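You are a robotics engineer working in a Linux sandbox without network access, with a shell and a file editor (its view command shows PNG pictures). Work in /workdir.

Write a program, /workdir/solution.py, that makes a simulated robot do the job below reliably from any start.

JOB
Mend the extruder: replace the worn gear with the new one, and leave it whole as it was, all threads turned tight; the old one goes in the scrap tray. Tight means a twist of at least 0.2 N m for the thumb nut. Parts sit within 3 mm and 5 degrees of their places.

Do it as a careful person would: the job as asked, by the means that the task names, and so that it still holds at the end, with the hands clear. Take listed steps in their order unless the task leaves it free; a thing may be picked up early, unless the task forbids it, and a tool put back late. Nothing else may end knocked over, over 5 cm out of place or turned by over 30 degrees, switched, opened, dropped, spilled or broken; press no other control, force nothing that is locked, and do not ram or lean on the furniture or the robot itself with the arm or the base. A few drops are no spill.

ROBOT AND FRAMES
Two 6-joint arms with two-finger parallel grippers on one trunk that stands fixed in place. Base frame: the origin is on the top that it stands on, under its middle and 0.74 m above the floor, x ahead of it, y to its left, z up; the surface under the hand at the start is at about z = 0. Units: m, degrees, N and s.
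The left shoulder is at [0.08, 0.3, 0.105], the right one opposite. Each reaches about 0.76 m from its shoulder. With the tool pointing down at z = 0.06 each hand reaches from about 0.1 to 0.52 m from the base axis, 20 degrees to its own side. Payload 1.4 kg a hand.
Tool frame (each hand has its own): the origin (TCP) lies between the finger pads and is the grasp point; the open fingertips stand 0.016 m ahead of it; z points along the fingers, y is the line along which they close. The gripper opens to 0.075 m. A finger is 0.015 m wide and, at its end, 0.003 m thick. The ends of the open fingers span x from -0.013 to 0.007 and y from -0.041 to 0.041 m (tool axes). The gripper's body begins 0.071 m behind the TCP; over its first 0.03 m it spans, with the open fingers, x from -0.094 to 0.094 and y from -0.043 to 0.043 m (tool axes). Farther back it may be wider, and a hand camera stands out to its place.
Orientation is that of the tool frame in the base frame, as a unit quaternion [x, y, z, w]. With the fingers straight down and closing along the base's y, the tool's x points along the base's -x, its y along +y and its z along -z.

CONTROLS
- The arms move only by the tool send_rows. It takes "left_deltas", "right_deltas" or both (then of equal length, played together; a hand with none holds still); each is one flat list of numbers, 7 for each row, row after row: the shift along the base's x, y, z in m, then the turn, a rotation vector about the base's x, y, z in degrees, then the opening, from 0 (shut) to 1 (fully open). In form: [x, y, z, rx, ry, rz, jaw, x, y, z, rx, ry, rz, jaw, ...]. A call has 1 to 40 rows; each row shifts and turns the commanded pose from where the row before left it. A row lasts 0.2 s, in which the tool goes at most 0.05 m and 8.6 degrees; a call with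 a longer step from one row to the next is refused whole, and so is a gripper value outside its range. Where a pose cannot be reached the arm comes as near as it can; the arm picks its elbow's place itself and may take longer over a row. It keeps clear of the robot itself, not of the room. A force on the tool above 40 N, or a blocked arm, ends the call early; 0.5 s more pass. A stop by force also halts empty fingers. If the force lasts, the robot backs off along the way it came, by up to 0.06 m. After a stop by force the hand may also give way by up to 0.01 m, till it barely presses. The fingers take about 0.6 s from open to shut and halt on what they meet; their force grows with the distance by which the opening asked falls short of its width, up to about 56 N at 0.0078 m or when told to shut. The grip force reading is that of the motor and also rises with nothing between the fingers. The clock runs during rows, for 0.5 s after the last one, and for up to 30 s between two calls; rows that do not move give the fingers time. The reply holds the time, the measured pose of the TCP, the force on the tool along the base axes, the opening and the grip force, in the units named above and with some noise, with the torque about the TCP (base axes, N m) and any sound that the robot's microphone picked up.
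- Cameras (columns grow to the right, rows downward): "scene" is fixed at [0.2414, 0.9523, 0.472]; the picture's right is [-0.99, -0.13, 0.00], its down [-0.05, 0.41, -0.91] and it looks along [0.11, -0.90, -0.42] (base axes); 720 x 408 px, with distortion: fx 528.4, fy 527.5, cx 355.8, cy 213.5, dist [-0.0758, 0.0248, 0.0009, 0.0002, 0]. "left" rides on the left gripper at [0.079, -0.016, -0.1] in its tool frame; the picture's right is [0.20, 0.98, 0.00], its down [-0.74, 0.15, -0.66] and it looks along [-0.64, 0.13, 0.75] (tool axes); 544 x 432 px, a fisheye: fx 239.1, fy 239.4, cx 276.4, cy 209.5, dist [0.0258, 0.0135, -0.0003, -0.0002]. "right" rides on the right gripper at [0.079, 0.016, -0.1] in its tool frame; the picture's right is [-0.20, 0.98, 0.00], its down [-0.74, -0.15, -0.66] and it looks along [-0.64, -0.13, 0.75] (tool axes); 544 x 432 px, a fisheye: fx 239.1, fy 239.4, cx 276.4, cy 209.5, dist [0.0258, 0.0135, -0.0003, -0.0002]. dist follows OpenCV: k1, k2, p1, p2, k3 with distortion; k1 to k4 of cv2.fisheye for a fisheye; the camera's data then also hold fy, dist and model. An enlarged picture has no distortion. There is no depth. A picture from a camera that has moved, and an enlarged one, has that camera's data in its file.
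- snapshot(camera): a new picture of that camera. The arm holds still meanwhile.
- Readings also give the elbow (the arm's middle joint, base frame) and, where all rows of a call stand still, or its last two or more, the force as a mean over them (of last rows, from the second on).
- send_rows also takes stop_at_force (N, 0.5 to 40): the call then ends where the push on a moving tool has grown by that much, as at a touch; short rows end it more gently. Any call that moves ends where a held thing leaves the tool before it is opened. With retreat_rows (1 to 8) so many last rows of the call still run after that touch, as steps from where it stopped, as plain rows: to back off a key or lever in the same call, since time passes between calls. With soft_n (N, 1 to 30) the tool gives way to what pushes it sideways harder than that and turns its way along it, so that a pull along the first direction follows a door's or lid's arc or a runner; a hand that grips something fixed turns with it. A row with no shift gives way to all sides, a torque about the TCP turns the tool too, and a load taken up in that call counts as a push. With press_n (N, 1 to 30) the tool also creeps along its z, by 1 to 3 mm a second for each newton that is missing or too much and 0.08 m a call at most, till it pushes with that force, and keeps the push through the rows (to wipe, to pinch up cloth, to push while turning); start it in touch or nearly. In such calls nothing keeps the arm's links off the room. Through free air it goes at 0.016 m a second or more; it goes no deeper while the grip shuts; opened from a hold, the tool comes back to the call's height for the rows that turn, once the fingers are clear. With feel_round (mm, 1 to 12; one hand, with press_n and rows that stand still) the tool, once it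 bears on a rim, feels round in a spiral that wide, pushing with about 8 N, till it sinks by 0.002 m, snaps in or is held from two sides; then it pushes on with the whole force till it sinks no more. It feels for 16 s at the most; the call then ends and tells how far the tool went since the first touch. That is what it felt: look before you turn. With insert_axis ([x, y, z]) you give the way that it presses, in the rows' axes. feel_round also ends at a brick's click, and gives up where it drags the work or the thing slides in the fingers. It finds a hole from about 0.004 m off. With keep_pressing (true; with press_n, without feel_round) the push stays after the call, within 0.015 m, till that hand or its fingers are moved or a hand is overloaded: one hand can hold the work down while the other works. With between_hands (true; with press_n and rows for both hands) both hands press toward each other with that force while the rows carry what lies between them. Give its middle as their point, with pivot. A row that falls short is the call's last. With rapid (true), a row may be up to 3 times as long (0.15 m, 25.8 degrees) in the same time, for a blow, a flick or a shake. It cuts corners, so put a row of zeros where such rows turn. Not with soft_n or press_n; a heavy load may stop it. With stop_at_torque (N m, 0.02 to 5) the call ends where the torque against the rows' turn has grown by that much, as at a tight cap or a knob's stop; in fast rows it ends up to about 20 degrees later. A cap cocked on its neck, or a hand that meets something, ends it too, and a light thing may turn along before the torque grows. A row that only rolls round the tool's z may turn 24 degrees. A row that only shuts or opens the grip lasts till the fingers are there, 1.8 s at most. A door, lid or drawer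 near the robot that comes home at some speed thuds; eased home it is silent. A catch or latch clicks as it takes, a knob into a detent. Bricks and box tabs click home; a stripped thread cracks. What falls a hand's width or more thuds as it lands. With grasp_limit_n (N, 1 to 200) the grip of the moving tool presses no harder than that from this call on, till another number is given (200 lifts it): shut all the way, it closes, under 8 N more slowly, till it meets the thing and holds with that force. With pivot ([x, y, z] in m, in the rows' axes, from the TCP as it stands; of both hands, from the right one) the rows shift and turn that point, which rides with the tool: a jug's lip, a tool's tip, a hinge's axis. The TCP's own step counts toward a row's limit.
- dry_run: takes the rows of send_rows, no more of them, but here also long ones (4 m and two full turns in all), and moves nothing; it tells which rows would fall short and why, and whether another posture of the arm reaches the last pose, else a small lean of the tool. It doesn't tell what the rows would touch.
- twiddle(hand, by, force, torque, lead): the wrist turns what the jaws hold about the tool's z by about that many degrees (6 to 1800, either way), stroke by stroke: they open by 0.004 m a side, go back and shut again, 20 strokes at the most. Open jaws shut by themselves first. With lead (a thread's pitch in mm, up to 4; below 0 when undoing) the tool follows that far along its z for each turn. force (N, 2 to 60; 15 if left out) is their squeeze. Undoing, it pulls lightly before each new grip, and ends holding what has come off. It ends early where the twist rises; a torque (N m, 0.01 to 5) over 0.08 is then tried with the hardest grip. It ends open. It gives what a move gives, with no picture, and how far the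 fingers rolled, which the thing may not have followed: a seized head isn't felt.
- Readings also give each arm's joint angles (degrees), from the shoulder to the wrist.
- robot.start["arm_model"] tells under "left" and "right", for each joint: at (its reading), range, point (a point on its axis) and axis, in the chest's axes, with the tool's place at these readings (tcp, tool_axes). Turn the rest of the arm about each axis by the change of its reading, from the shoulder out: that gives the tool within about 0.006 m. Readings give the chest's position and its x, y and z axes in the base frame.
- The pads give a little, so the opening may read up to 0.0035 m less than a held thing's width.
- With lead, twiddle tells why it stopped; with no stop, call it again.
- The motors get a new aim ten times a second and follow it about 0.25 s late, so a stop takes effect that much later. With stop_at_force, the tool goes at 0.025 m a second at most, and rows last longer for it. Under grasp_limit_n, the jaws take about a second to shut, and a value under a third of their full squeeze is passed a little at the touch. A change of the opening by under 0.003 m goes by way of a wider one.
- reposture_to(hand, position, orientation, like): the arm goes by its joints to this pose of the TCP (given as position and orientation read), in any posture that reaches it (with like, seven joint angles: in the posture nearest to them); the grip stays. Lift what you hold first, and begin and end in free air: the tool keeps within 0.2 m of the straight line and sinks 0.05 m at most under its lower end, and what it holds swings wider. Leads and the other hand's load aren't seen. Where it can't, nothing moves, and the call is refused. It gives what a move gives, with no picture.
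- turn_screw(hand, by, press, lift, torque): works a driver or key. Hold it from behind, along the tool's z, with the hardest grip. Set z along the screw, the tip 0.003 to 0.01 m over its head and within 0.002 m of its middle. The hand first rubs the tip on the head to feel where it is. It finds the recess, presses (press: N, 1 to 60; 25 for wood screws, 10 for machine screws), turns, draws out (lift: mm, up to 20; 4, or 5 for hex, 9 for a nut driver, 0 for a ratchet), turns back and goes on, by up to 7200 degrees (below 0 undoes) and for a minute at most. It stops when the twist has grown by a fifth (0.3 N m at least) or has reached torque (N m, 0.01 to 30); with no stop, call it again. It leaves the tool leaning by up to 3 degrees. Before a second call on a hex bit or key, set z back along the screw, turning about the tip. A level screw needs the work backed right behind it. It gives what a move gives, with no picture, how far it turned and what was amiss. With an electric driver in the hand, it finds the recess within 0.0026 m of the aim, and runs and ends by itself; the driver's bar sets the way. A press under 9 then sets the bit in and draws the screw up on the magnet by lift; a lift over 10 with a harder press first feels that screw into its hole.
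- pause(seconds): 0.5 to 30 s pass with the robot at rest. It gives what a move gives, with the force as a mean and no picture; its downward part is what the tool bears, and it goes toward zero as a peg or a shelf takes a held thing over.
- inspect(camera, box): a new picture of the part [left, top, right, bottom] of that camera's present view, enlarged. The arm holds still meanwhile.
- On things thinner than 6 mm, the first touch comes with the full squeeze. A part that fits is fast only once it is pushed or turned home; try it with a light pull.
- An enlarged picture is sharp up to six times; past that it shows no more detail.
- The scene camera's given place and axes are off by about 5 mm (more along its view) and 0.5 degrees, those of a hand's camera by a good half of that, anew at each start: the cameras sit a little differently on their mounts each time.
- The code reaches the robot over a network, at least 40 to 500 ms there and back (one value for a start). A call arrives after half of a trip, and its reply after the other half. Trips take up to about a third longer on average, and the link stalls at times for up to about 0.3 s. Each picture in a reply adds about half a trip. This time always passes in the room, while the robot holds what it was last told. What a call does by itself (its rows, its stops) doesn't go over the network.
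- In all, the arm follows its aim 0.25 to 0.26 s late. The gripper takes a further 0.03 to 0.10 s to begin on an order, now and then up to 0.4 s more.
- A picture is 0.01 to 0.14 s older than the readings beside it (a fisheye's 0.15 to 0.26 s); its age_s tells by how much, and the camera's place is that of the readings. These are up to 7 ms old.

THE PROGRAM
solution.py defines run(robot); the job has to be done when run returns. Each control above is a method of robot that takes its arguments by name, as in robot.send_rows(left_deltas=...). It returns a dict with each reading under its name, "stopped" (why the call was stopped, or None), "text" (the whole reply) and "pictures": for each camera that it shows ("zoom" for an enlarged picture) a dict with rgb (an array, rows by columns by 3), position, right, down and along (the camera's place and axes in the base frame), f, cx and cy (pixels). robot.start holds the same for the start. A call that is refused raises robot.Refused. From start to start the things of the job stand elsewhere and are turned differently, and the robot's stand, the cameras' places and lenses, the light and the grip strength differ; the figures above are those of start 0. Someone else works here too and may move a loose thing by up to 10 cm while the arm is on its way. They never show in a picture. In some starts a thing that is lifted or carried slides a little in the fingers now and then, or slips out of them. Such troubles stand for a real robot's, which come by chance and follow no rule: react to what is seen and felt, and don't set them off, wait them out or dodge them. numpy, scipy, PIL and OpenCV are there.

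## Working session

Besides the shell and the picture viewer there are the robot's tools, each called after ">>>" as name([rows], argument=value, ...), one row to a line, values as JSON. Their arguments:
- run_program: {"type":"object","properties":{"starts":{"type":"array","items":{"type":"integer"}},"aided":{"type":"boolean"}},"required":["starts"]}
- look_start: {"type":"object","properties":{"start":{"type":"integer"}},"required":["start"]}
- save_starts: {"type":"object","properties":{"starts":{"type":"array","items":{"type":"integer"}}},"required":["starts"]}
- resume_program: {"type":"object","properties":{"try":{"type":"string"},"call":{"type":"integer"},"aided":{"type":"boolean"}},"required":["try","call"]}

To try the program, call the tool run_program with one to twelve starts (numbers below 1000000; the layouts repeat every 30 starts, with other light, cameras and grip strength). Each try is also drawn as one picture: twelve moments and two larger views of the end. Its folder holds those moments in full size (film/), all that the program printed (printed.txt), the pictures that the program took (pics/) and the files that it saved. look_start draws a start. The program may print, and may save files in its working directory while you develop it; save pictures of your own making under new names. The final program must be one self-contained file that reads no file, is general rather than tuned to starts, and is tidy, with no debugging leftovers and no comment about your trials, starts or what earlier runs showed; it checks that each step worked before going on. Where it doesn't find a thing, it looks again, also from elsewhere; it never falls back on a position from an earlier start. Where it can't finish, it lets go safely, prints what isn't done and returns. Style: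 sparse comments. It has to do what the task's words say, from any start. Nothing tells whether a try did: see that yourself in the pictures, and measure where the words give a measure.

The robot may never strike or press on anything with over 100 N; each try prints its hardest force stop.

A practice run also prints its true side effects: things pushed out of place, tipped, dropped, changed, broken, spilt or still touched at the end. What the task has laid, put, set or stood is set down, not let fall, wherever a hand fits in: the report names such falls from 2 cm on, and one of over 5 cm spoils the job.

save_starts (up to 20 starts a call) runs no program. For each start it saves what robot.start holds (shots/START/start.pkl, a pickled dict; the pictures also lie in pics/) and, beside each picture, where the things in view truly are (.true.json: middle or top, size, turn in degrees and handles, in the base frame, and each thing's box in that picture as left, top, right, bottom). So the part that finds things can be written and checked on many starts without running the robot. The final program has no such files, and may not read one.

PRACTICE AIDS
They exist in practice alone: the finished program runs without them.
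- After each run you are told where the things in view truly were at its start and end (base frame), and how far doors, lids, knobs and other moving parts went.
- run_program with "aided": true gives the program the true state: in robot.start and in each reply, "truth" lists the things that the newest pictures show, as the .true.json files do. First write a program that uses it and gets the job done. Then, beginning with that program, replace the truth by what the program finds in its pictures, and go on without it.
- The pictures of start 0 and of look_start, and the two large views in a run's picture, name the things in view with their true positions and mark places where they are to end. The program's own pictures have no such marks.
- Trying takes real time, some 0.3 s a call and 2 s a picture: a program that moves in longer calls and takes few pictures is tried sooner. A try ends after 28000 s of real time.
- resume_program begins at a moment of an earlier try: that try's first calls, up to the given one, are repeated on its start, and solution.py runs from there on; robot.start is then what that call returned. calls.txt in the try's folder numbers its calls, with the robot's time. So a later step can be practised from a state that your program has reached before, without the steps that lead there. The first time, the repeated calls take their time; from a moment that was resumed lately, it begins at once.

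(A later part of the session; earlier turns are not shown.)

View /workdir/v/a.jpg

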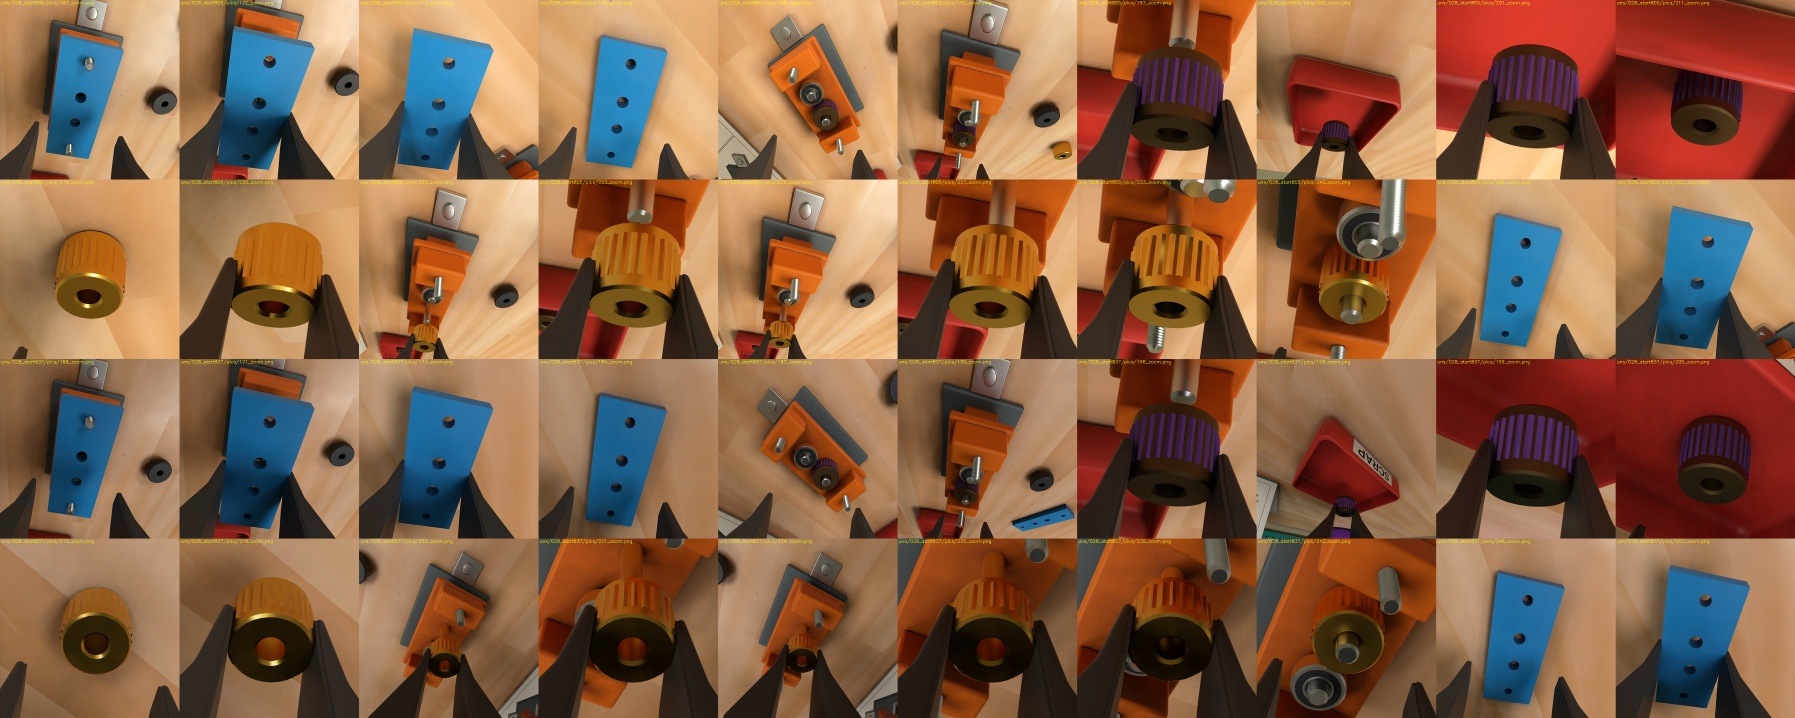

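View /workdir/runs/028_start882/film.png

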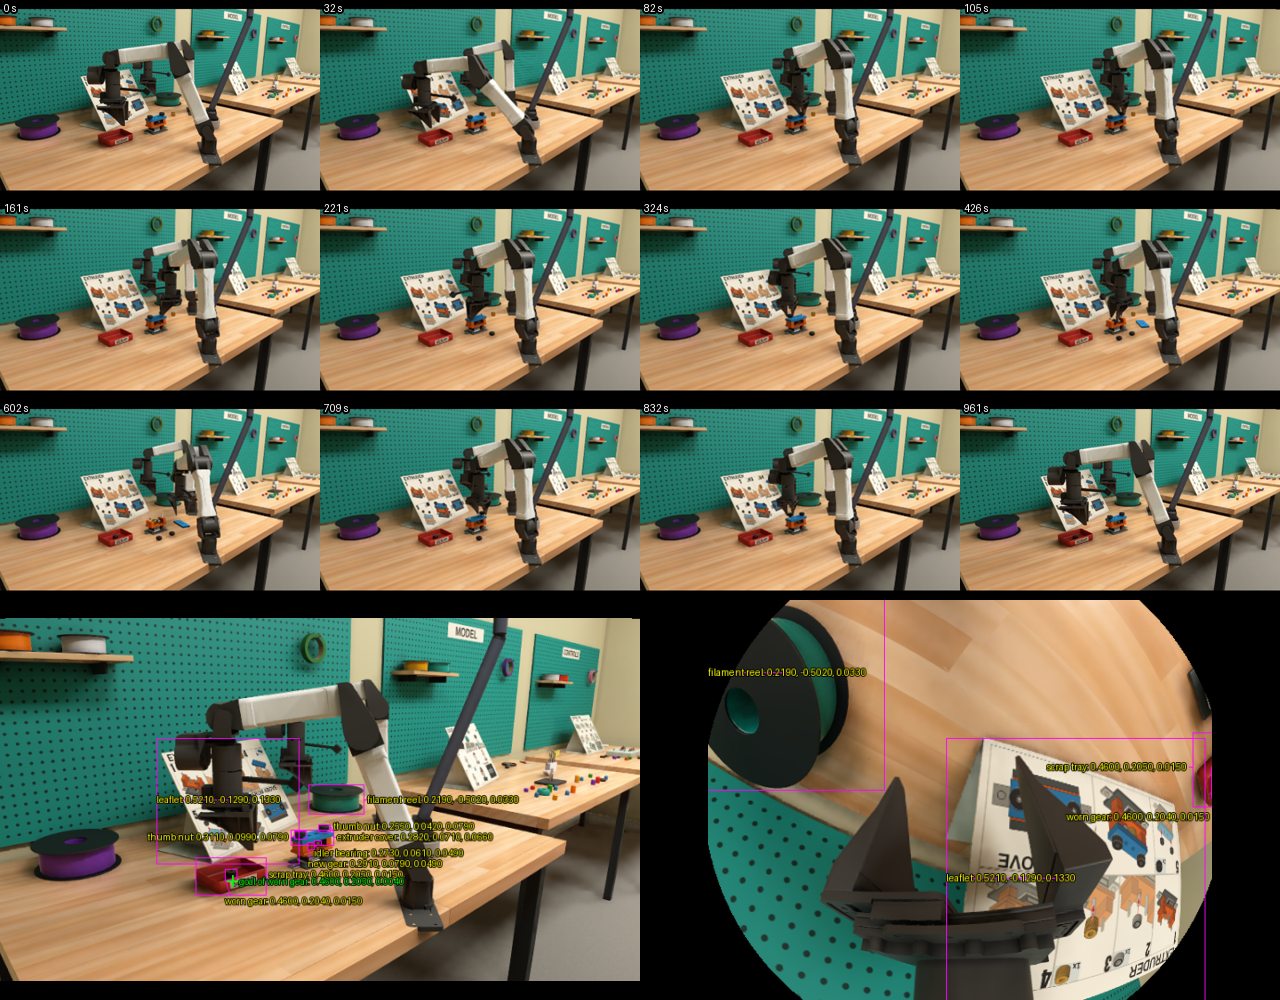

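```bash
cd /workdir && sed -n 1,575p solution.py
```

```text
"""Swap the extruder's worn gear for the new one, guided by a hand camera."""
import contextlib
import itertools
from typing import NamedTuple

import cv2
import numpy as np
from scipy.ndimage import gaussian_filter1d
from scipy.spatial import ConvexHull
from scipy.spatial.transform import Rotation

UP = np.array([0.0, 0.0, 1.0])
DOWN = np.diag([-1.0, 1.0, -1.0])
HALF_TURN = np.diag([-1.0, -1.0, 1.0, 1.0])
FULL_OPENING = 0.075
PLAY = 0.014
ALL_ROUND = range(0, 360, 15)
ANY_PITCH = sorted([8, -38, *range(-180, 180, 15)], key=abs)


class Failure(Exception):
    """A step that could not be done."""


# ---------------------------------------------------------------- geometry

def unit(v):
    v = np.asarray(v, float)
    return v / (np.linalg.norm(v, axis=-1, keepdims=True) + 1e-12)


def norm(v):
    return float(np.linalg.norm(v))


def rot(vector):
    return cv2.Rodrigues(np.asarray(vector, float))[0]


def rotvec(R):
    return Rotation.from_matrix(R[:3, :3]).as_rotvec()


def about_x(degrees):
    return rot([np.radians(degrees), 0, 0])


def about_y(degrees):
    return rot([0, np.radians(degrees), 0])


def about_z(degrees):
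    return rot([0, 0, np.radians(degrees)])


def pose(R=None, p=(0, 0, 0)):
    T = np.eye(4)
    if R is not None:
        T[:3, :3] = R[:3, :3]
    T[:3, 3] = p
    return T


def inv(T):
    return pose(T.T, -T[:3, :3].T @ T[:3, 3])


def apply(T, points):
    return np.asarray(points, float) @ T[:3, :3].T + T[:3, 3]


def shifted(T, by):
    return pose(T, T[:3, 3] + by)


def above(T, height):
    return shifted(T, height * UP)


def twist(x, centre=np.zeros(3)):
    R = rot(x[3:])
    return pose(R, x[:3] + centre - R @ centre)


def gap(A, B):
    """Shift and turn that lead from pose B to pose A."""
    return np.r_[A[:3, 3] - B[:3, 3], rotvec(A[:3, :3] @ B[:3, :3].T)]


def heading(v):
    return float(np.degrees(np.arctan2(v[1], v[0])))


def tilt(T):
    return float(np.degrees(np.arccos(np.clip(T[2, 2], -1, 1))))


def righted(T, degrees):
    """The orientation of T, turned toward upright by at most so much; from upside down, about its y."""
    axis = unit(np.cross(T[:3, 2], UP) + (tilt(T) > 160) * T[:3, 1])
    return rot(axis * np.radians(min(degrees, tilt(T)))) @ T[:3, :3]


def grasp_pose(point, yaw, pitch):
    """The tool with its pads at the point, facing along yaw and leaning that way by pitch."""
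    R = about_z(yaw) @ about_y(-pitch) @ DOWN
    return pose(R, point - (0.009 + 0.0045 * abs(np.sin(np.radians(2 * pitch)))) * R[:, 2])


def corners(lo, hi):
    return np.array(list(itertools.product(*zip(lo, hi))), float)


def grid(xs, ys):
    return np.array(list(itertools.product(xs, ys, [0.0])))


def spread(mm, degrees):
    """Standard deviations of a pose, in m and rad."""
    return np.r_[np.broadcast_to(mm, 3) * 1e-3, np.radians(np.broadcast_to(degrees, 3))]


def ramp(a, lo, hi):
    return np.clip((a - lo) / (hi - lo), 0, 1)


# ---------------------------------------------------------------- shapes (given in mm)
# outline(eye) gives points, tangents, outward normals and whether they lie on the silhouette;
# span(eye, rays) gives where each ray enters and leaves the shape.

class Box:
    def __init__(self, lo, hi, fillet, tone):
        self.lo, self.hi = np.array(lo) * 1e-3, np.array(hi) * 1e-3
        self.fillet, self.tone = fillet * 1e-3, tone
        lo, hi, axes, rows = self.lo + self.fillet, self.hi - self.fillet, np.eye(3), []
        for k, a, b in itertools.product(range(3), (-1, 1), (-1, 1)):
            u, v = a * axes[(k + 1) % 3], b * axes[(k + 2) % 3]
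            n = max(2, round((hi[k] - lo[k]) / 0.0025))
            for s in (2 * np.arange(n) + 1) / n - 1:
                rows.append([(lo + hi) / 2 + (u + v + s * axes[k]) * (hi - lo) / 2, axes[k], u, v])
        self.edges = np.array(rows).transpose(1, 0, 2)

    def outline(self, eye):
        return rounded_edges(*self.edges, self.fillet, eye, sharp=self.fillet == 0)

    def span(self, eye, rays):
        inset = 0.3 * self.fillet
        a, b = (self.lo + inset - eye) / (rays + 1e-12), (self.hi - inset - eye) / (rays + 1e-12)
        return np.minimum(a, b).max(1), np.maximum(a, b).min(1)


class Cylinder:
    def __init__(self, x, radius, z0, z1, chamfer, tone, ribs=0.0):
        self.centre, self.radius = np.array([x * 1e-3, 0, 0]), (radius + ribs) * 1e-3
        self.z, self.chamfer, self.tone = np.array([z0, z1]) * 1e-3, chamfer * 1e-3, tone
        rows = [[self.centre + 1e-3 * (size * r + height * UP), np.cross(UP, r), face, unit(r + s * UP)]
                for s, z in ((-1, z0), (1, z1)) for r in circle(64 if radius > 8 else 16)
                for size, height, face in ((radius, z - s * chamfer, r), (radius - chamfer, z, s * UP))]
        self.edges = np.array(rows).transpose(1, 0, 2)

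    def outline(self, eye):
        pieces = [rounded_edges(*self.edges, 0, eye)]
        d = (eye - self.centre)[:2]
        n = max(2, round((self.z[1] - self.z[0]) / 0.002))
        z = np.linspace(self.z[0] + self.chamfer, self.z[1] - self.chamfer, n + 2)[1:-1, None]
        from_side = norm(d) > self.radius + 0.15 * abs(eye[2] - self.z[1])
        for s in (-1, 1):
            a = np.arctan2(d[1], d[0]) + s * np.arccos(self.radius / max(norm(d), self.radius))
            out = np.tile([np.cos(a), np.sin(a), 0], (n, 1))
            pieces.append((self.centre + self.radius * out + z * UP, np.tile(UP, (n, 1)), out, np.full(n, from_side)))
        return [np.concatenate(p) for p in zip(*pieces)]

    def span(self, eye, rays):
        inset, c = 0.5 * self.chamfer, (eye - self.centre)[:2]
        a, b = (rays[:, :2] ** 2).sum(1) + 1e-15, rays[:, :2] @ c
        root = np.sqrt(np.maximum(b * b - a * (c @ c - (self.radius - inset) ** 2), 0))
        ends = (self.z + [inset, -inset] - eye[2]) / (rays[:, 2:] + 1e-12)
        return np.maximum((-b - root) / a, ends.min(1)), np.minimum((root - b) / a, ends.max(1))


class Curve:
    """An edge that hides nothing and shows where all of the given faces do."""

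    def __init__(self, points, tangents, outward, faces, tone):
        self.points, self.faces, self.tone = np.array(points) * 1e-3, faces, tone
        self.tangents = np.broadcast_to(unit(tangents), self.points.shape)
        self.outward = np.broadcast_to(unit(outward), self.points.shape)

    def outline(self, eye):
        seen = [(unit(eye - self.points) * unit(face)).sum(1) > 0.15 for face in self.faces]
        return self.points, self.tangents, self.outward, np.all(seen, 0)

    def span(self, eye, rays):
        return np.ones(len(rays)), np.zeros(len(rays))


class Rim(Curve):
    """A rounded edge between a wall and an end face."""

    def __init__(self, points, wall, end, fillet, tone):
        super().__init__(points, np.cross(UP, wall), wall, [end], tone)
        self.fillet = fillet * 1e-3

    def outline(self, eye):
        return rounded_edges(self.points, self.tangents, self.outward, *self.faces, self.fillet, eye)


class Placed:
    """A shape that stands at T within a larger body."""

    def __init__(self, shape, T):
        self.shape, self.pose, self.tone = shape, T, shape.tone

    def outline(self, eye):
        points, tangents, outward, keep = self.shape.outline(apply(inv(self.pose), eye))
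        R = self.pose[:3, :3]
        return apply(self.pose, points), tangents @ R.T, outward @ R.T, keep

    def span(self, eye, rays):
        return self.shape.span(apply(inv(self.pose), eye), rays @ self.pose[:3, :3])


class Block:
    """A convex obstacle."""

    def __init__(self, points, margin=0.0):
        self.faces, self.margin = ConvexHull(points).equations, margin

    def distance(self, points):
        return (points @ self.faces[:, :3].T + self.faces[:, 3]).max(-1) - self.margin


def prism(x, radius, z0, z1):
    return np.vstack([[x, 0, z] + radius * circle(12) for z in (z0, z1)])


def capsule(ends, radius):
    ball = radius * unit([c for c in itertools.product((-1, 0, 1), repeat=3) if any(c)])
    return np.vstack([end + ball for end in ends])


def circle(n):
    a = np.arange(n) * 2 * np.pi / n
    return np.c_[np.cos(a), np.sin(a), np.zeros(n)]


def first_hit(bodies, eye, points):
    """The share of the way from the eye to each point that is free of the bodies, given as (shapes, pose)."""
    free = np.ones(len(points))
    for shapes, T in bodies:
        origin = apply(inv(T), eye)
        rays = apply(inv(T), points) - origin
        for shape in shapes:
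            enter, leave = shape.span(origin, rays)
            free = np.where((enter < leave) & (leave > 0), np.minimum(free, enter), free)
    return free


def rounded_edges(points, tangents, u, v, fillet, eye, sharp=False):
    """The outline along edges between faces u and v; sharp ones also show inside the silhouette."""
    out = unit(np.cross(tangents, points - eye))
    out *= np.sign((out * (u + v)).sum(1))[:, None]
    first, second = ((unit(eye - points) * face).sum(1) for face in (u, v))
    return points + fillet * out, tangents, out, (first * second < 0) | sharp & (np.minimum(first, second) > 0.12)


def top_face(x, y, z, tone):
    edges = [Curve(np.linspace((a, 1 - b, z), (a, b - 1, z), round(0.8 * b)), (0, 1, 0), (1, 0, 0), [UP], tone)
             for a, b in ((x, y), (y, x))]
    return [Placed(edge, pose(about_z(90 * k))) for k, edge in enumerate(2 * edges)]


def hole(x, radius, z, side, tone):
    r = circle(20)
    return Curve([x, 0, z] + radius * r, np.cross(UP, r), -r, [side * UP], tone)


def creases(radius, bore, z, funnel, chamfer=0.8):
    """The rings on the end of a chamfered cylinder with a countersunk bore."""
    up, rim, hub = np.sign(z) * UP, circle(48), circle(20)
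    rings = ((rim, radius, chamfer, [rim, rim + up]), (rim, radius - chamfer, 0, [up, 2 * rim + up]),
             (hub, bore + funnel, 0, [up]), (hub, bore, funnel, [up, up - 2 * hub]))
    return [Curve(z * UP + size * r - depth * up, np.cross(UP, r), r, faces, 'crease')
            for r, size, depth, faces in rings]


def tub(x, y, height, corner, wall, foot, tone):
    ring = np.hypot(x, y) * circle(160)
    centres = np.clip(ring, (corner - x, corner - y, 0), (x - corner, y - corner, 0))
    out = unit(ring - centres)
    top = centres + (corner - wall / 2) * out + (height - wall / 2) * UP
    rims = [Rim(centres + (corner - foot) * out + foot * UP, out, -UP, foot, tone),
            Rim(top, out, UP, wall / 2, tone), Rim(top, -out, UP, wall / 2, 'crease')]
    return rims + [Placed(Box((a - 2, 4 - b, 2), (a - 1, b - 4, height - 1), 0, None), pose(about_z(yaw + half)))
                   for a, b, yaw in ((x, y, 0), (y, x, 90)) for half in (0, 180)]


def fingers(width):
    lines = []
    for s in (-1, 1):
        for a, b, out, n in (((7.2, 2.6, 14), (7.2, 7.56, -13.1), (0, s, 0), 24),
                             ((7.2, 7.56, -13.1), (7.6, 10.8, -22), (0, s, 0), 8),
                             ((5.5, 0.5, 16), (5.5, 1.7, 16), (1, 0, 1), 8)):
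            points = (np.linspace(a, b, n) + [0, width * 500, 0]) * [1, s, 1]
            lines.append(Curve(points, points[-1] - points[0], out, [(1, 0, 0)], 'black'))
    return lines


def finger_hulls(width):
    """Each finger as two convex pieces, in the tool frame."""
    tip = [(7, 0, 16), (7, 2.5, 16), (-8, 0, 16), (-8, 2.5, 16)]
    middle = [(7, 0, -13), (7, 7.6, -13), (-42, 0, -13), (-42, 7.6, -13)]
    root = [(11, 0, -60), (11, 28, -60), (-94, 0, -52), (-94, 20, -52)]
    return [(np.array(piece) * 1e-3 + [0, width / 2, 0]) * [1, s, 1]
            for s in (-1, 1) for piece in (tip + middle, middle + root)]


# ---------------------------------------------------------------- the things on the bench

# The extruder's frame: origin on the bench under its middle, x from the gear toward the idler.
STUD_X, STUD_TOP = 0.040, 0.082
SHAFT_X, SHAFT_TOP = -0.012, 0.066
DECK_TOP, POST_TOP, COVER_TOP = 0.038, 0.061, 0.071

BODY = [Box((-50, -35, 0), (50, 35, 5), 1.7, 'dark'),
        Box((-50, -25, 30), (50, 25, 38), 2, 'orange'),
        Box((31, -20, 35), (49, 20, 61), 2, 'orange'),
        Box((-49, -20, 35), (-31, 20, 61), 2, 'orange'),
        Box((26, -20, 2), (41, 20, 33), 2, None),
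        Box((-33, -21, 4), (9, 21, 31), 2, None),
        Box((50, -11, 0), (71.7, 11, 4.4), 0.5, None),
        Box((-71.7, -11, 0), (-50, 11, 4.4), 0.5, None),
        Cylinder(40, 3, 57, 82, 1.4, 'any'),
        Cylinder(-40, 3, 57, 82, 1.4, 'any'),
        Cylinder(-12, 4, 34, 66, 1, 'any'),
        Cylinder(14, 11, 44, 53, 0.8, 'any'),
        Cylinder(14, 4, 34, 58, 1, None)]
COVER = [Box((-52, -22, -5), (52, 22, 5), 0, 'blue')] + [
    hole(x, radius, 5 * side, side, 'blue')
    for x, radius in ((-40, 3.5), (-12, 4.5), (12, 4.5), (40, 3.5)) for side in (-1, 1)]
# Seen from above, the cover's lower edges are easily taken for its upper ones.
COVER_LANDMARKS = [Box((-52, -22, -5), (52, 22, 5), 0, None), *top_face(52, 22, 5, 'blue'), *COVER[1:]]
NUT = [Cylinder(0, 13.5, -3, 8, 0.8, 'black', 0.4), Cylinder(0, 8, -8, -1, 0.8, 'black'),
       *creases(13.5, 3.4, 8, 0.6), *creases(8, 3.4, -8, 0.6)]
GEAR = [Cylinder(0, 12.5, -10.5, 10.5, 0.8, 'any', 0.5), *creases(12.5, 4.25, 10.5, 1), *creases(12.5, 4.25, -10.5, 1)]
TRAY = tub(65, 50, 30, 10, 2.4, 5, 'red')
LEAFLET = [Placed(Box((-211, 0, 4), (211, 1, 306), 0, 'paper'), pose(about_x(-30), (0, -0.0945, 0)))]

HOUSING_HULLS = [corners((-0.05, -0.035, 0), (0.05, 0.035, 0.005)),
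                 corners((-0.072, -0.011, 0), (0.072, 0.011, 0.008)),
                 corners((-0.05, -0.025, 0), (0.05, 0.025, DECK_TOP)),
                 corners((0.031, -0.02, 0), (0.049, 0.02, POST_TOP)),
                 corners((-0.049, -0.02, 0), (-0.031, 0.02, POST_TOP))]
PIN_HULLS = [prism(STUD_X, 0.003, POST_TOP, STUD_TOP), prism(-STUD_X, 0.003, POST_TOP, STUD_TOP),
             prism(SHAFT_X, 0.004, DECK_TOP, SHAFT_TOP),
             prism(0.014, 0.011, DECK_TOP, 0.053), prism(0.014, 0.004, DECK_TOP, 0.058)]
EXTRUDER_VIEW = np.vstack([corners((-0.058, -0.043, 0), (0.058, 0.043, 0)),
                           corners((-0.06, -0.03, 0.06), (0.06, 0.03, 0.085))])
TRAY_HULL = corners((-0.065, -0.05, 0), (0.065, 0.05, 0.03))
TRAY_FLOOR = 0.004
ROUND_THE_TRAY = [TRAY_HULL + (0.127 * i, 0.097 * j, 0) for i in (-1, 0, 1) for j in (-1, 0, 1) if i or j]
LEAFLET_HULL = np.array([(x, y, z) for x in (-0.211, 0.211) for y, z in ((-0.096, 0), (0.059, 0.266), (0.097, 0))])
TRUNK_HULLS = [prism(0, 0.05, 0, 0.1), capsule([(0, 0, 0.08), (-0.16, 0, 0.55)], 0.022),
               prism(-0.16, 0.022, 0.53, 0.68)]


class Looks(NamedTuple):
    """The patch of colour by which a thing is sighted, and how much colour and outline a true find shows."""
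    tone: str
    radius: float
    least_colour: float
    least_edges: int
    height: float = 0.0


class Thing:
    """Something that is known by its outline and its colour."""

    def __init__(self, name, shapes, hull, looks):
        self.name, self.shapes, self.hull, self.looks = name, shapes, hull, looks
        self.round, self.base = isinstance(shapes[0], Cylinder), -hull[:, 2].min()
        self.pose, self.mounted = None, False

    def surroundings(self, T, margin):
        return apply(T, self.hull + margin * unit(self.hull))

    def region(self, searches):
        return np.vstack([self.surroundings(T, span[0] + 0.004) for guesses, span in searches for T in guesses])

    def resting(self, R, place):
        return pose(R, place - (self.hull @ R.T)[:, 2].min() * UP)

    def span(self, mm, degrees):
        return spread(mm, degrees) * [1, 1, 1, 1, 1, not self.round]

    def stances(self, yaw):
        """Orientations to try in a search and their span: for a thing that stands, then for one that has fallen."""
        mm = 1000 * self.looks.radius
        if self.round:
            fallen = [about_z(a) @ about_y(b) for b in range(0, 181, 45) for a in range(0, 360, 45 if b % 180 else 360)]
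            return ([np.eye(3)], self.span((mm, mm, 6), 3)), (fallen, self.span(mm, 24))
        level = [about_z(yaw + a) for a in range(-84, 85, 14)]
        return (level, self.span((mm, mm, 6), (2, 2, 8))), (level, self.span(mm, (30, 30, 8)))


class Part(Thing):
    """A part of the extruder. Its frame is at its middle; the pads hold it `hold` above that.

    It is free of its stud or shaft when it is `depth` above its seat. A grasp is the tool's pose in its frame.
    """

    def __init__(self, name, shapes, hull, looks, hold, x, floor, pin_top):
        super().__init__(name, shapes, hull, looks)
        self.hold, self.width = hold, np.ptp(hull[:, 1])
        self.seat, self.depth = pose(p=(x, 0, floor + self.base)), pin_top - floor

    def rise(self, T):
        """How far the tool has to go up from T to lift the part clear."""
        return max(self.depth + 0.01, 0.062 - T[2, 3])

    def align(self, direction):
        """Turn a round part's frame about its axis, so that its y comes nearest to that direction."""
        if self.round:
            self.pose = self.pose @ pose(about_z(heading(direction @ self.pose[:3, :3]) - 90))

    def width_in(self, grasp):
        return 2 * self.base if abs(grasp[2, 1]) > 0.7 else self.width

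    def grasps(self, pitches=ANY_PITCH):
        return [grasp_pose(self.hold * np.cos(np.radians(pitch)) * UP, yaw, pitch)
                for pitch in pitches for yaw in (ALL_ROUND if self.round else (0, 180))]

    def makeshift_grasps(self):
        """For tight corners: by the end faces, with the very fingertips, or off the middle."""
        by_faces = [pose(about_x(90)) @ grasp_pose(np.zeros(3), yaw, pitch)
                    for pitch in ANY_PITCH for yaw in (0, 180)]
        return [pose(p=(x, 0, 0)) @ grasp @ pose(p=-back * UP) for back in (0, 0.004)
                for x in ([0] if self.round else (0, 0.02, -0.02, 0.04, -0.04)) for grasp in self.grasps() + by_faces]


def make_nut(name, x):
    hull = prism(0, 0.0135, -0.008, 0.008)
    return Part(name, NUT, hull, Looks('black', 0.011, 0.6, 45), 0.002, x, COVER_TOP, STUD_TOP)


def make_gear(name, tone, least_colour):
    hull = prism(0, 0.0125, -0.0105, 0.0105)
    return Part(name, GEAR, hull, Looks(tone, 0.012, least_colour, 45), 0.004, SHAFT_X, DECK_TOP, SHAFT_TOP)


def make_cover():
    hull = corners((-0.052, -0.022, -0.005), (0.052, 0.022, 0.005))
    return Part('cover', COVER, hull, Looks('blue', 0.03, 0.5, 80), 0.004, 0, POST_TOP, STUD_TOP)


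# ---------------------------------------------------------------- pictures

class Picture:
    def __init__(self, data):
        self.rgb = np.asarray(data['rgb'], np.float32)
        u, _, vt = np.linalg.svd(np.c_[data['right'], data['down'], data['along']])
        self.pose = pose(u @ vt, data['position'])
        self.focal = np.array([data['f'], data.get('fy', data['f'])])
        self.centre = np.array([data['cx'], data['cy']])
        self.size = np.array(self.rgb.shape[1::-1])
        self.model = data.get('model')
        self.dist = np.asarray(data.get('dist', np.zeros(5)), float)
        self.hidden = np.zeros(self.rgb.shape[:2], np.uint8)
        self.tones, self.edges = tone_maps(self.rgb), {}

    def pixels(self, points):
        P, k = apply(inv(self.pose), points), self.dist
        if self.model == 'fisheye':
            r = np.hypot(P[..., 0], P[..., 1]) + 1e-12
            t = np.arctan2(r, P[..., 2])
            xy = P[..., :2] * (t * np.polyval([*k[::-1], 1], t * t) / r)[..., None]
        else:
            xy = P[..., :2] / np.maximum(P[..., 2:], 1e-3)
            if self.model:
                x, y = xy[..., 0], xy[..., 1]
                q = np.minimum(x * x + y * y, 1.2)
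                g = 1 + q * (k[0] + q * (k[1] + q * k[4])) + 2 * k[2] * y + 2 * k[3] * x
                xy = np.stack([x * g + k[3] * q, y * g + k[2] * q], -1)
        return np.clip(xy * self.focal + self.centre, -2e4, 2e4)

    def sample(self, image, pixels):
        u, v = np.moveaxis(np.clip(np.rint(pixels), 0, self.size - 1).astype(int), -1, 0)
        return image[v, u]

    def edge_strength(self, pixels, normals, within):
        """From 0 to 1, how clear an edge runs across each normal within so many pixels."""
        if not self.edges:
            smooth = cv2.GaussianBlur(np.sqrt(self.rgb + 8), (0, 0), 1.2)
            gx, gy = (cv2.Sobel(smooth, -1, *order, scale=2.8) for order in ((1, 0), (0, 1)))
            xx, xy, yy = (cv2.GaussianBlur((a * b).sum(2), (0, 0), 1) for a, b in ((gx, gx), (gx, gy), (gy, gy)))
            slopes = np.sqrt(np.abs([c * c * xx + 2 * c * s * xy + s * s * yy for c, s, _ in circle(24)[:12].tolist()]))
            clear = np.maximum(slopes - 2 * np.roll(slopes, 6, 0), 0)
            self.edges[0] = clear / (clear + 1.5)
        if within not in self.edges:
            disc = cv2.getStructuringElement(cv2.MORPH_ELLIPSE, (2 * within + 1,) * 2)
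            self.edges = {0: self.edges[0], within: np.array([cv2.dilate(e, disc) for e in self.edges[0]])}
        u, v = np.moveaxis(np.clip(np.rint(pixels), 0, self.size - 1).astype(int), -1, 0)
        direction = np.rint(np.arctan2(normals[:, 1], normals[:, 0]) * 12 / np.pi).astype(int) % 12
        return self.edges[within][direction, v, u]

    def shows(self, pixels):
        inside = (pixels > 3).all(-1) & (pixels < self.size - 4).all(-1)
        return inside & (self.sample(self.hidden, pixels) == 0)

    def scale(self, point):
        """Pixels to a metre at that point."""
        across = 1e-3 * unit(np.cross(point - self.pose[:3, 3], self.pose[:3, 1]))
        return norm(self.pixels(point + across) - self.pixels(point)) * 1e3

    def silhouette(self, points, margin=0):
        mask, points = np.zeros_like(self.hidden), points[apply(inv(self.pose), points)[:, 2] > 0.01]
        if len(points):
            hull = cv2.convexHull(np.rint(self.pixels(points)).astype(np.int32))
            cv2.fillConvexPoly(mask, hull, 1)
            cv2.polylines(mask, [hull], True, 1, 2 * int(margin) + 1)
        return mask

    def share(self, tone, points):
        inside = self.silhouette(points) > self.hidden
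        return self.tones[tone][inside].sum() / (inside.sum() + 1)

    def patches(self, tone, places, radius):
        """For each place, how much more of the colour there is within that radius than round it."""
        uv = self.pixels(places)
        pixel_radius = radius * self.focal[0] / np.linalg.norm(places - self.pose[:3, 3], axis=1, keepdims=True)
        sums = cv2.integral(np.dstack([self.tones[tone], self.tones['any']]) * (self.hidden == 0)[..., None])

        def within(r):
            (u0, v0), (u1, v1) = (np.clip(np.rint(uv + 0.5 + s * r), 0, self.size).astype(int).T for s in (-1, 1))
            return (sums[v1, u1] - sums[v0, u1] - sums[v1, u0] + sums[v0, u0]).T

        inner, area = within(pixel_radius), 4 * pixel_radius[:, 0] ** 2
        outer = within(2 * pixel_radius) - inner
        return inner[0] / (0.5 * inner[1] + 0.5 * area) - outer[0] / (outer[1] + 1)

    def box_around(self, points):
        uv = self.pixels(points)
        lo = np.clip(uv.min(0), 0, self.size - 24)
        hi = np.clip(uv.max(0), lo + 24, self.size)
        return [int(v) for v in (*lo, *hi)]


class Camera:
    def __init__(self, robot, name):
        self.robot, self.name, self.lens = robot, name, Picture(robot.start['pictures'][name])

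    def picture(self, T, points=None):
        """A picture from the camera standing at T, enlarged round the points if any."""
        self.lens.pose = T
        box = None if points is None else self.lens.box_around(points)
        if box is None or box[2] - box[0] > 0.7 * self.lens.size[0]:
            picture = Picture(self.robot.snapshot(camera=self.name)['pictures'][self.name])
        else:
            picture = Picture(self.robot.inspect(camera=self.name, box=box)['pictures']['zoom'])
        picture.pose = T
        if picture.model == 'fisheye':
            cv2.circle(picture.hidden, (picture.size // 2).tolist(), int(picture.size[0]) // 2 + 88, 1, 200)
        return picture


def tone_maps(rgb):
    """How much each pixel looks like each of the colours of the job, from 0 to 1."""
    r, g, b = cv2.split(cv2.GaussianBlur(rgb, (0, 0), 0.8))
    top, low = np.maximum(np.maximum(r, g), b), np.minimum(np.minimum(r, g), b)
    warm, hue = (r - b) / (top + 5), (g - b) / (np.abs(r - b) + 1)
    return {
        'blue': ramp((b - r) / (top + 15), 0.2, 0.45) * (g > r) * (b > g),
        'red': ramp(warm, 0.5, 0.65) * ramp(hue, 0.2, 0.12),
        'orange': ramp(warm, 0.68, 0.8) * ramp(g / (r + 1), 0.55, 0.48) * ramp((g - b) / (r + 1), 0.08, 0.16),
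        'brass': ramp(warm, 0.62, 0.76) * ramp(hue, 0.3, 0.4),
```

```bash
cd /workdir && grep -n "#" solution.py | grep -v "# -----"; grep -n "open(\|truth\|pickle\|imwrite\|print(" solution.py; awk 'length>120' solution.py | wc -l; cat final.sh
```

```text
128:# outline(eye) gives points, tangents, outward normals and whether they lie on the silhouette;
129:# span(eye, rays) gives where each ray enters and leaves the shape.
320:# The extruder's frame: origin on the bench under its middle, x from the gear toward the idler.
341:# Seen from above, the cover's lower edges are easily taken for its upper ones.
731:        # With the elbow straighter, the joints' friction reads as a large force; more bent, the hand meets the arm.
737:        # Errors: of the arm as a whole (about the anchor), of each joint's zero, and of the tool.
826:                # Rows are rounded here, so that no rounding adds up unseen.
961:                # A margin for doubt is not needed where the part itself lies.
1026:            # A hand that starts too close to something is let off only until it has got clear.
1299:                # A part that lies with its top away from the arm cannot be righted.
1496:                # It may lie hidden under the part, and is then sought when it is needed.
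1525:                print(f'Trying again: {trouble}.')
1749:        print('The extruder is mended.')
1751:        print(f'Giving up: {trouble}. Not done: {"; ".join(step[0] for step in steps)}.')
1756:        print(f'The hand stays where it is: {trouble}.')
0
#!/bin/bash
python3 - <<'P'
import glob,re
s='\n\n\n'.join(''.join(l for l in open(f) if not l.rstrip().endswith('#DEV')).strip() for f in sorted(glob.glob('src/*.py')))+'\n'
open('solution.py','w').write(s)
assert not re.search(r'\bdev[_(]|fmt\(|truth|debug',s)
import ast,collections
t=ast.parse(s);words=collections.Counter(re.findall(r'\w+',s))
for n in ast.walk(t):
    name=getattr(n,'name',None) or (n.id if isinstance(n,ast.Name) and isinstance(n.ctx,ast.Store) else n.attr if isinstance(n,ast.Attribute) and isinstance(n.ctx,ast.Store) else None)
    if name and words[name.split('.')[0]]<2: print('unused',name)
for i,l in enumerate(s.split('\n')):
    if len(l)>120: print(i+1,len(l),l)
print(s.count('\n'),'lines')
P
date
```

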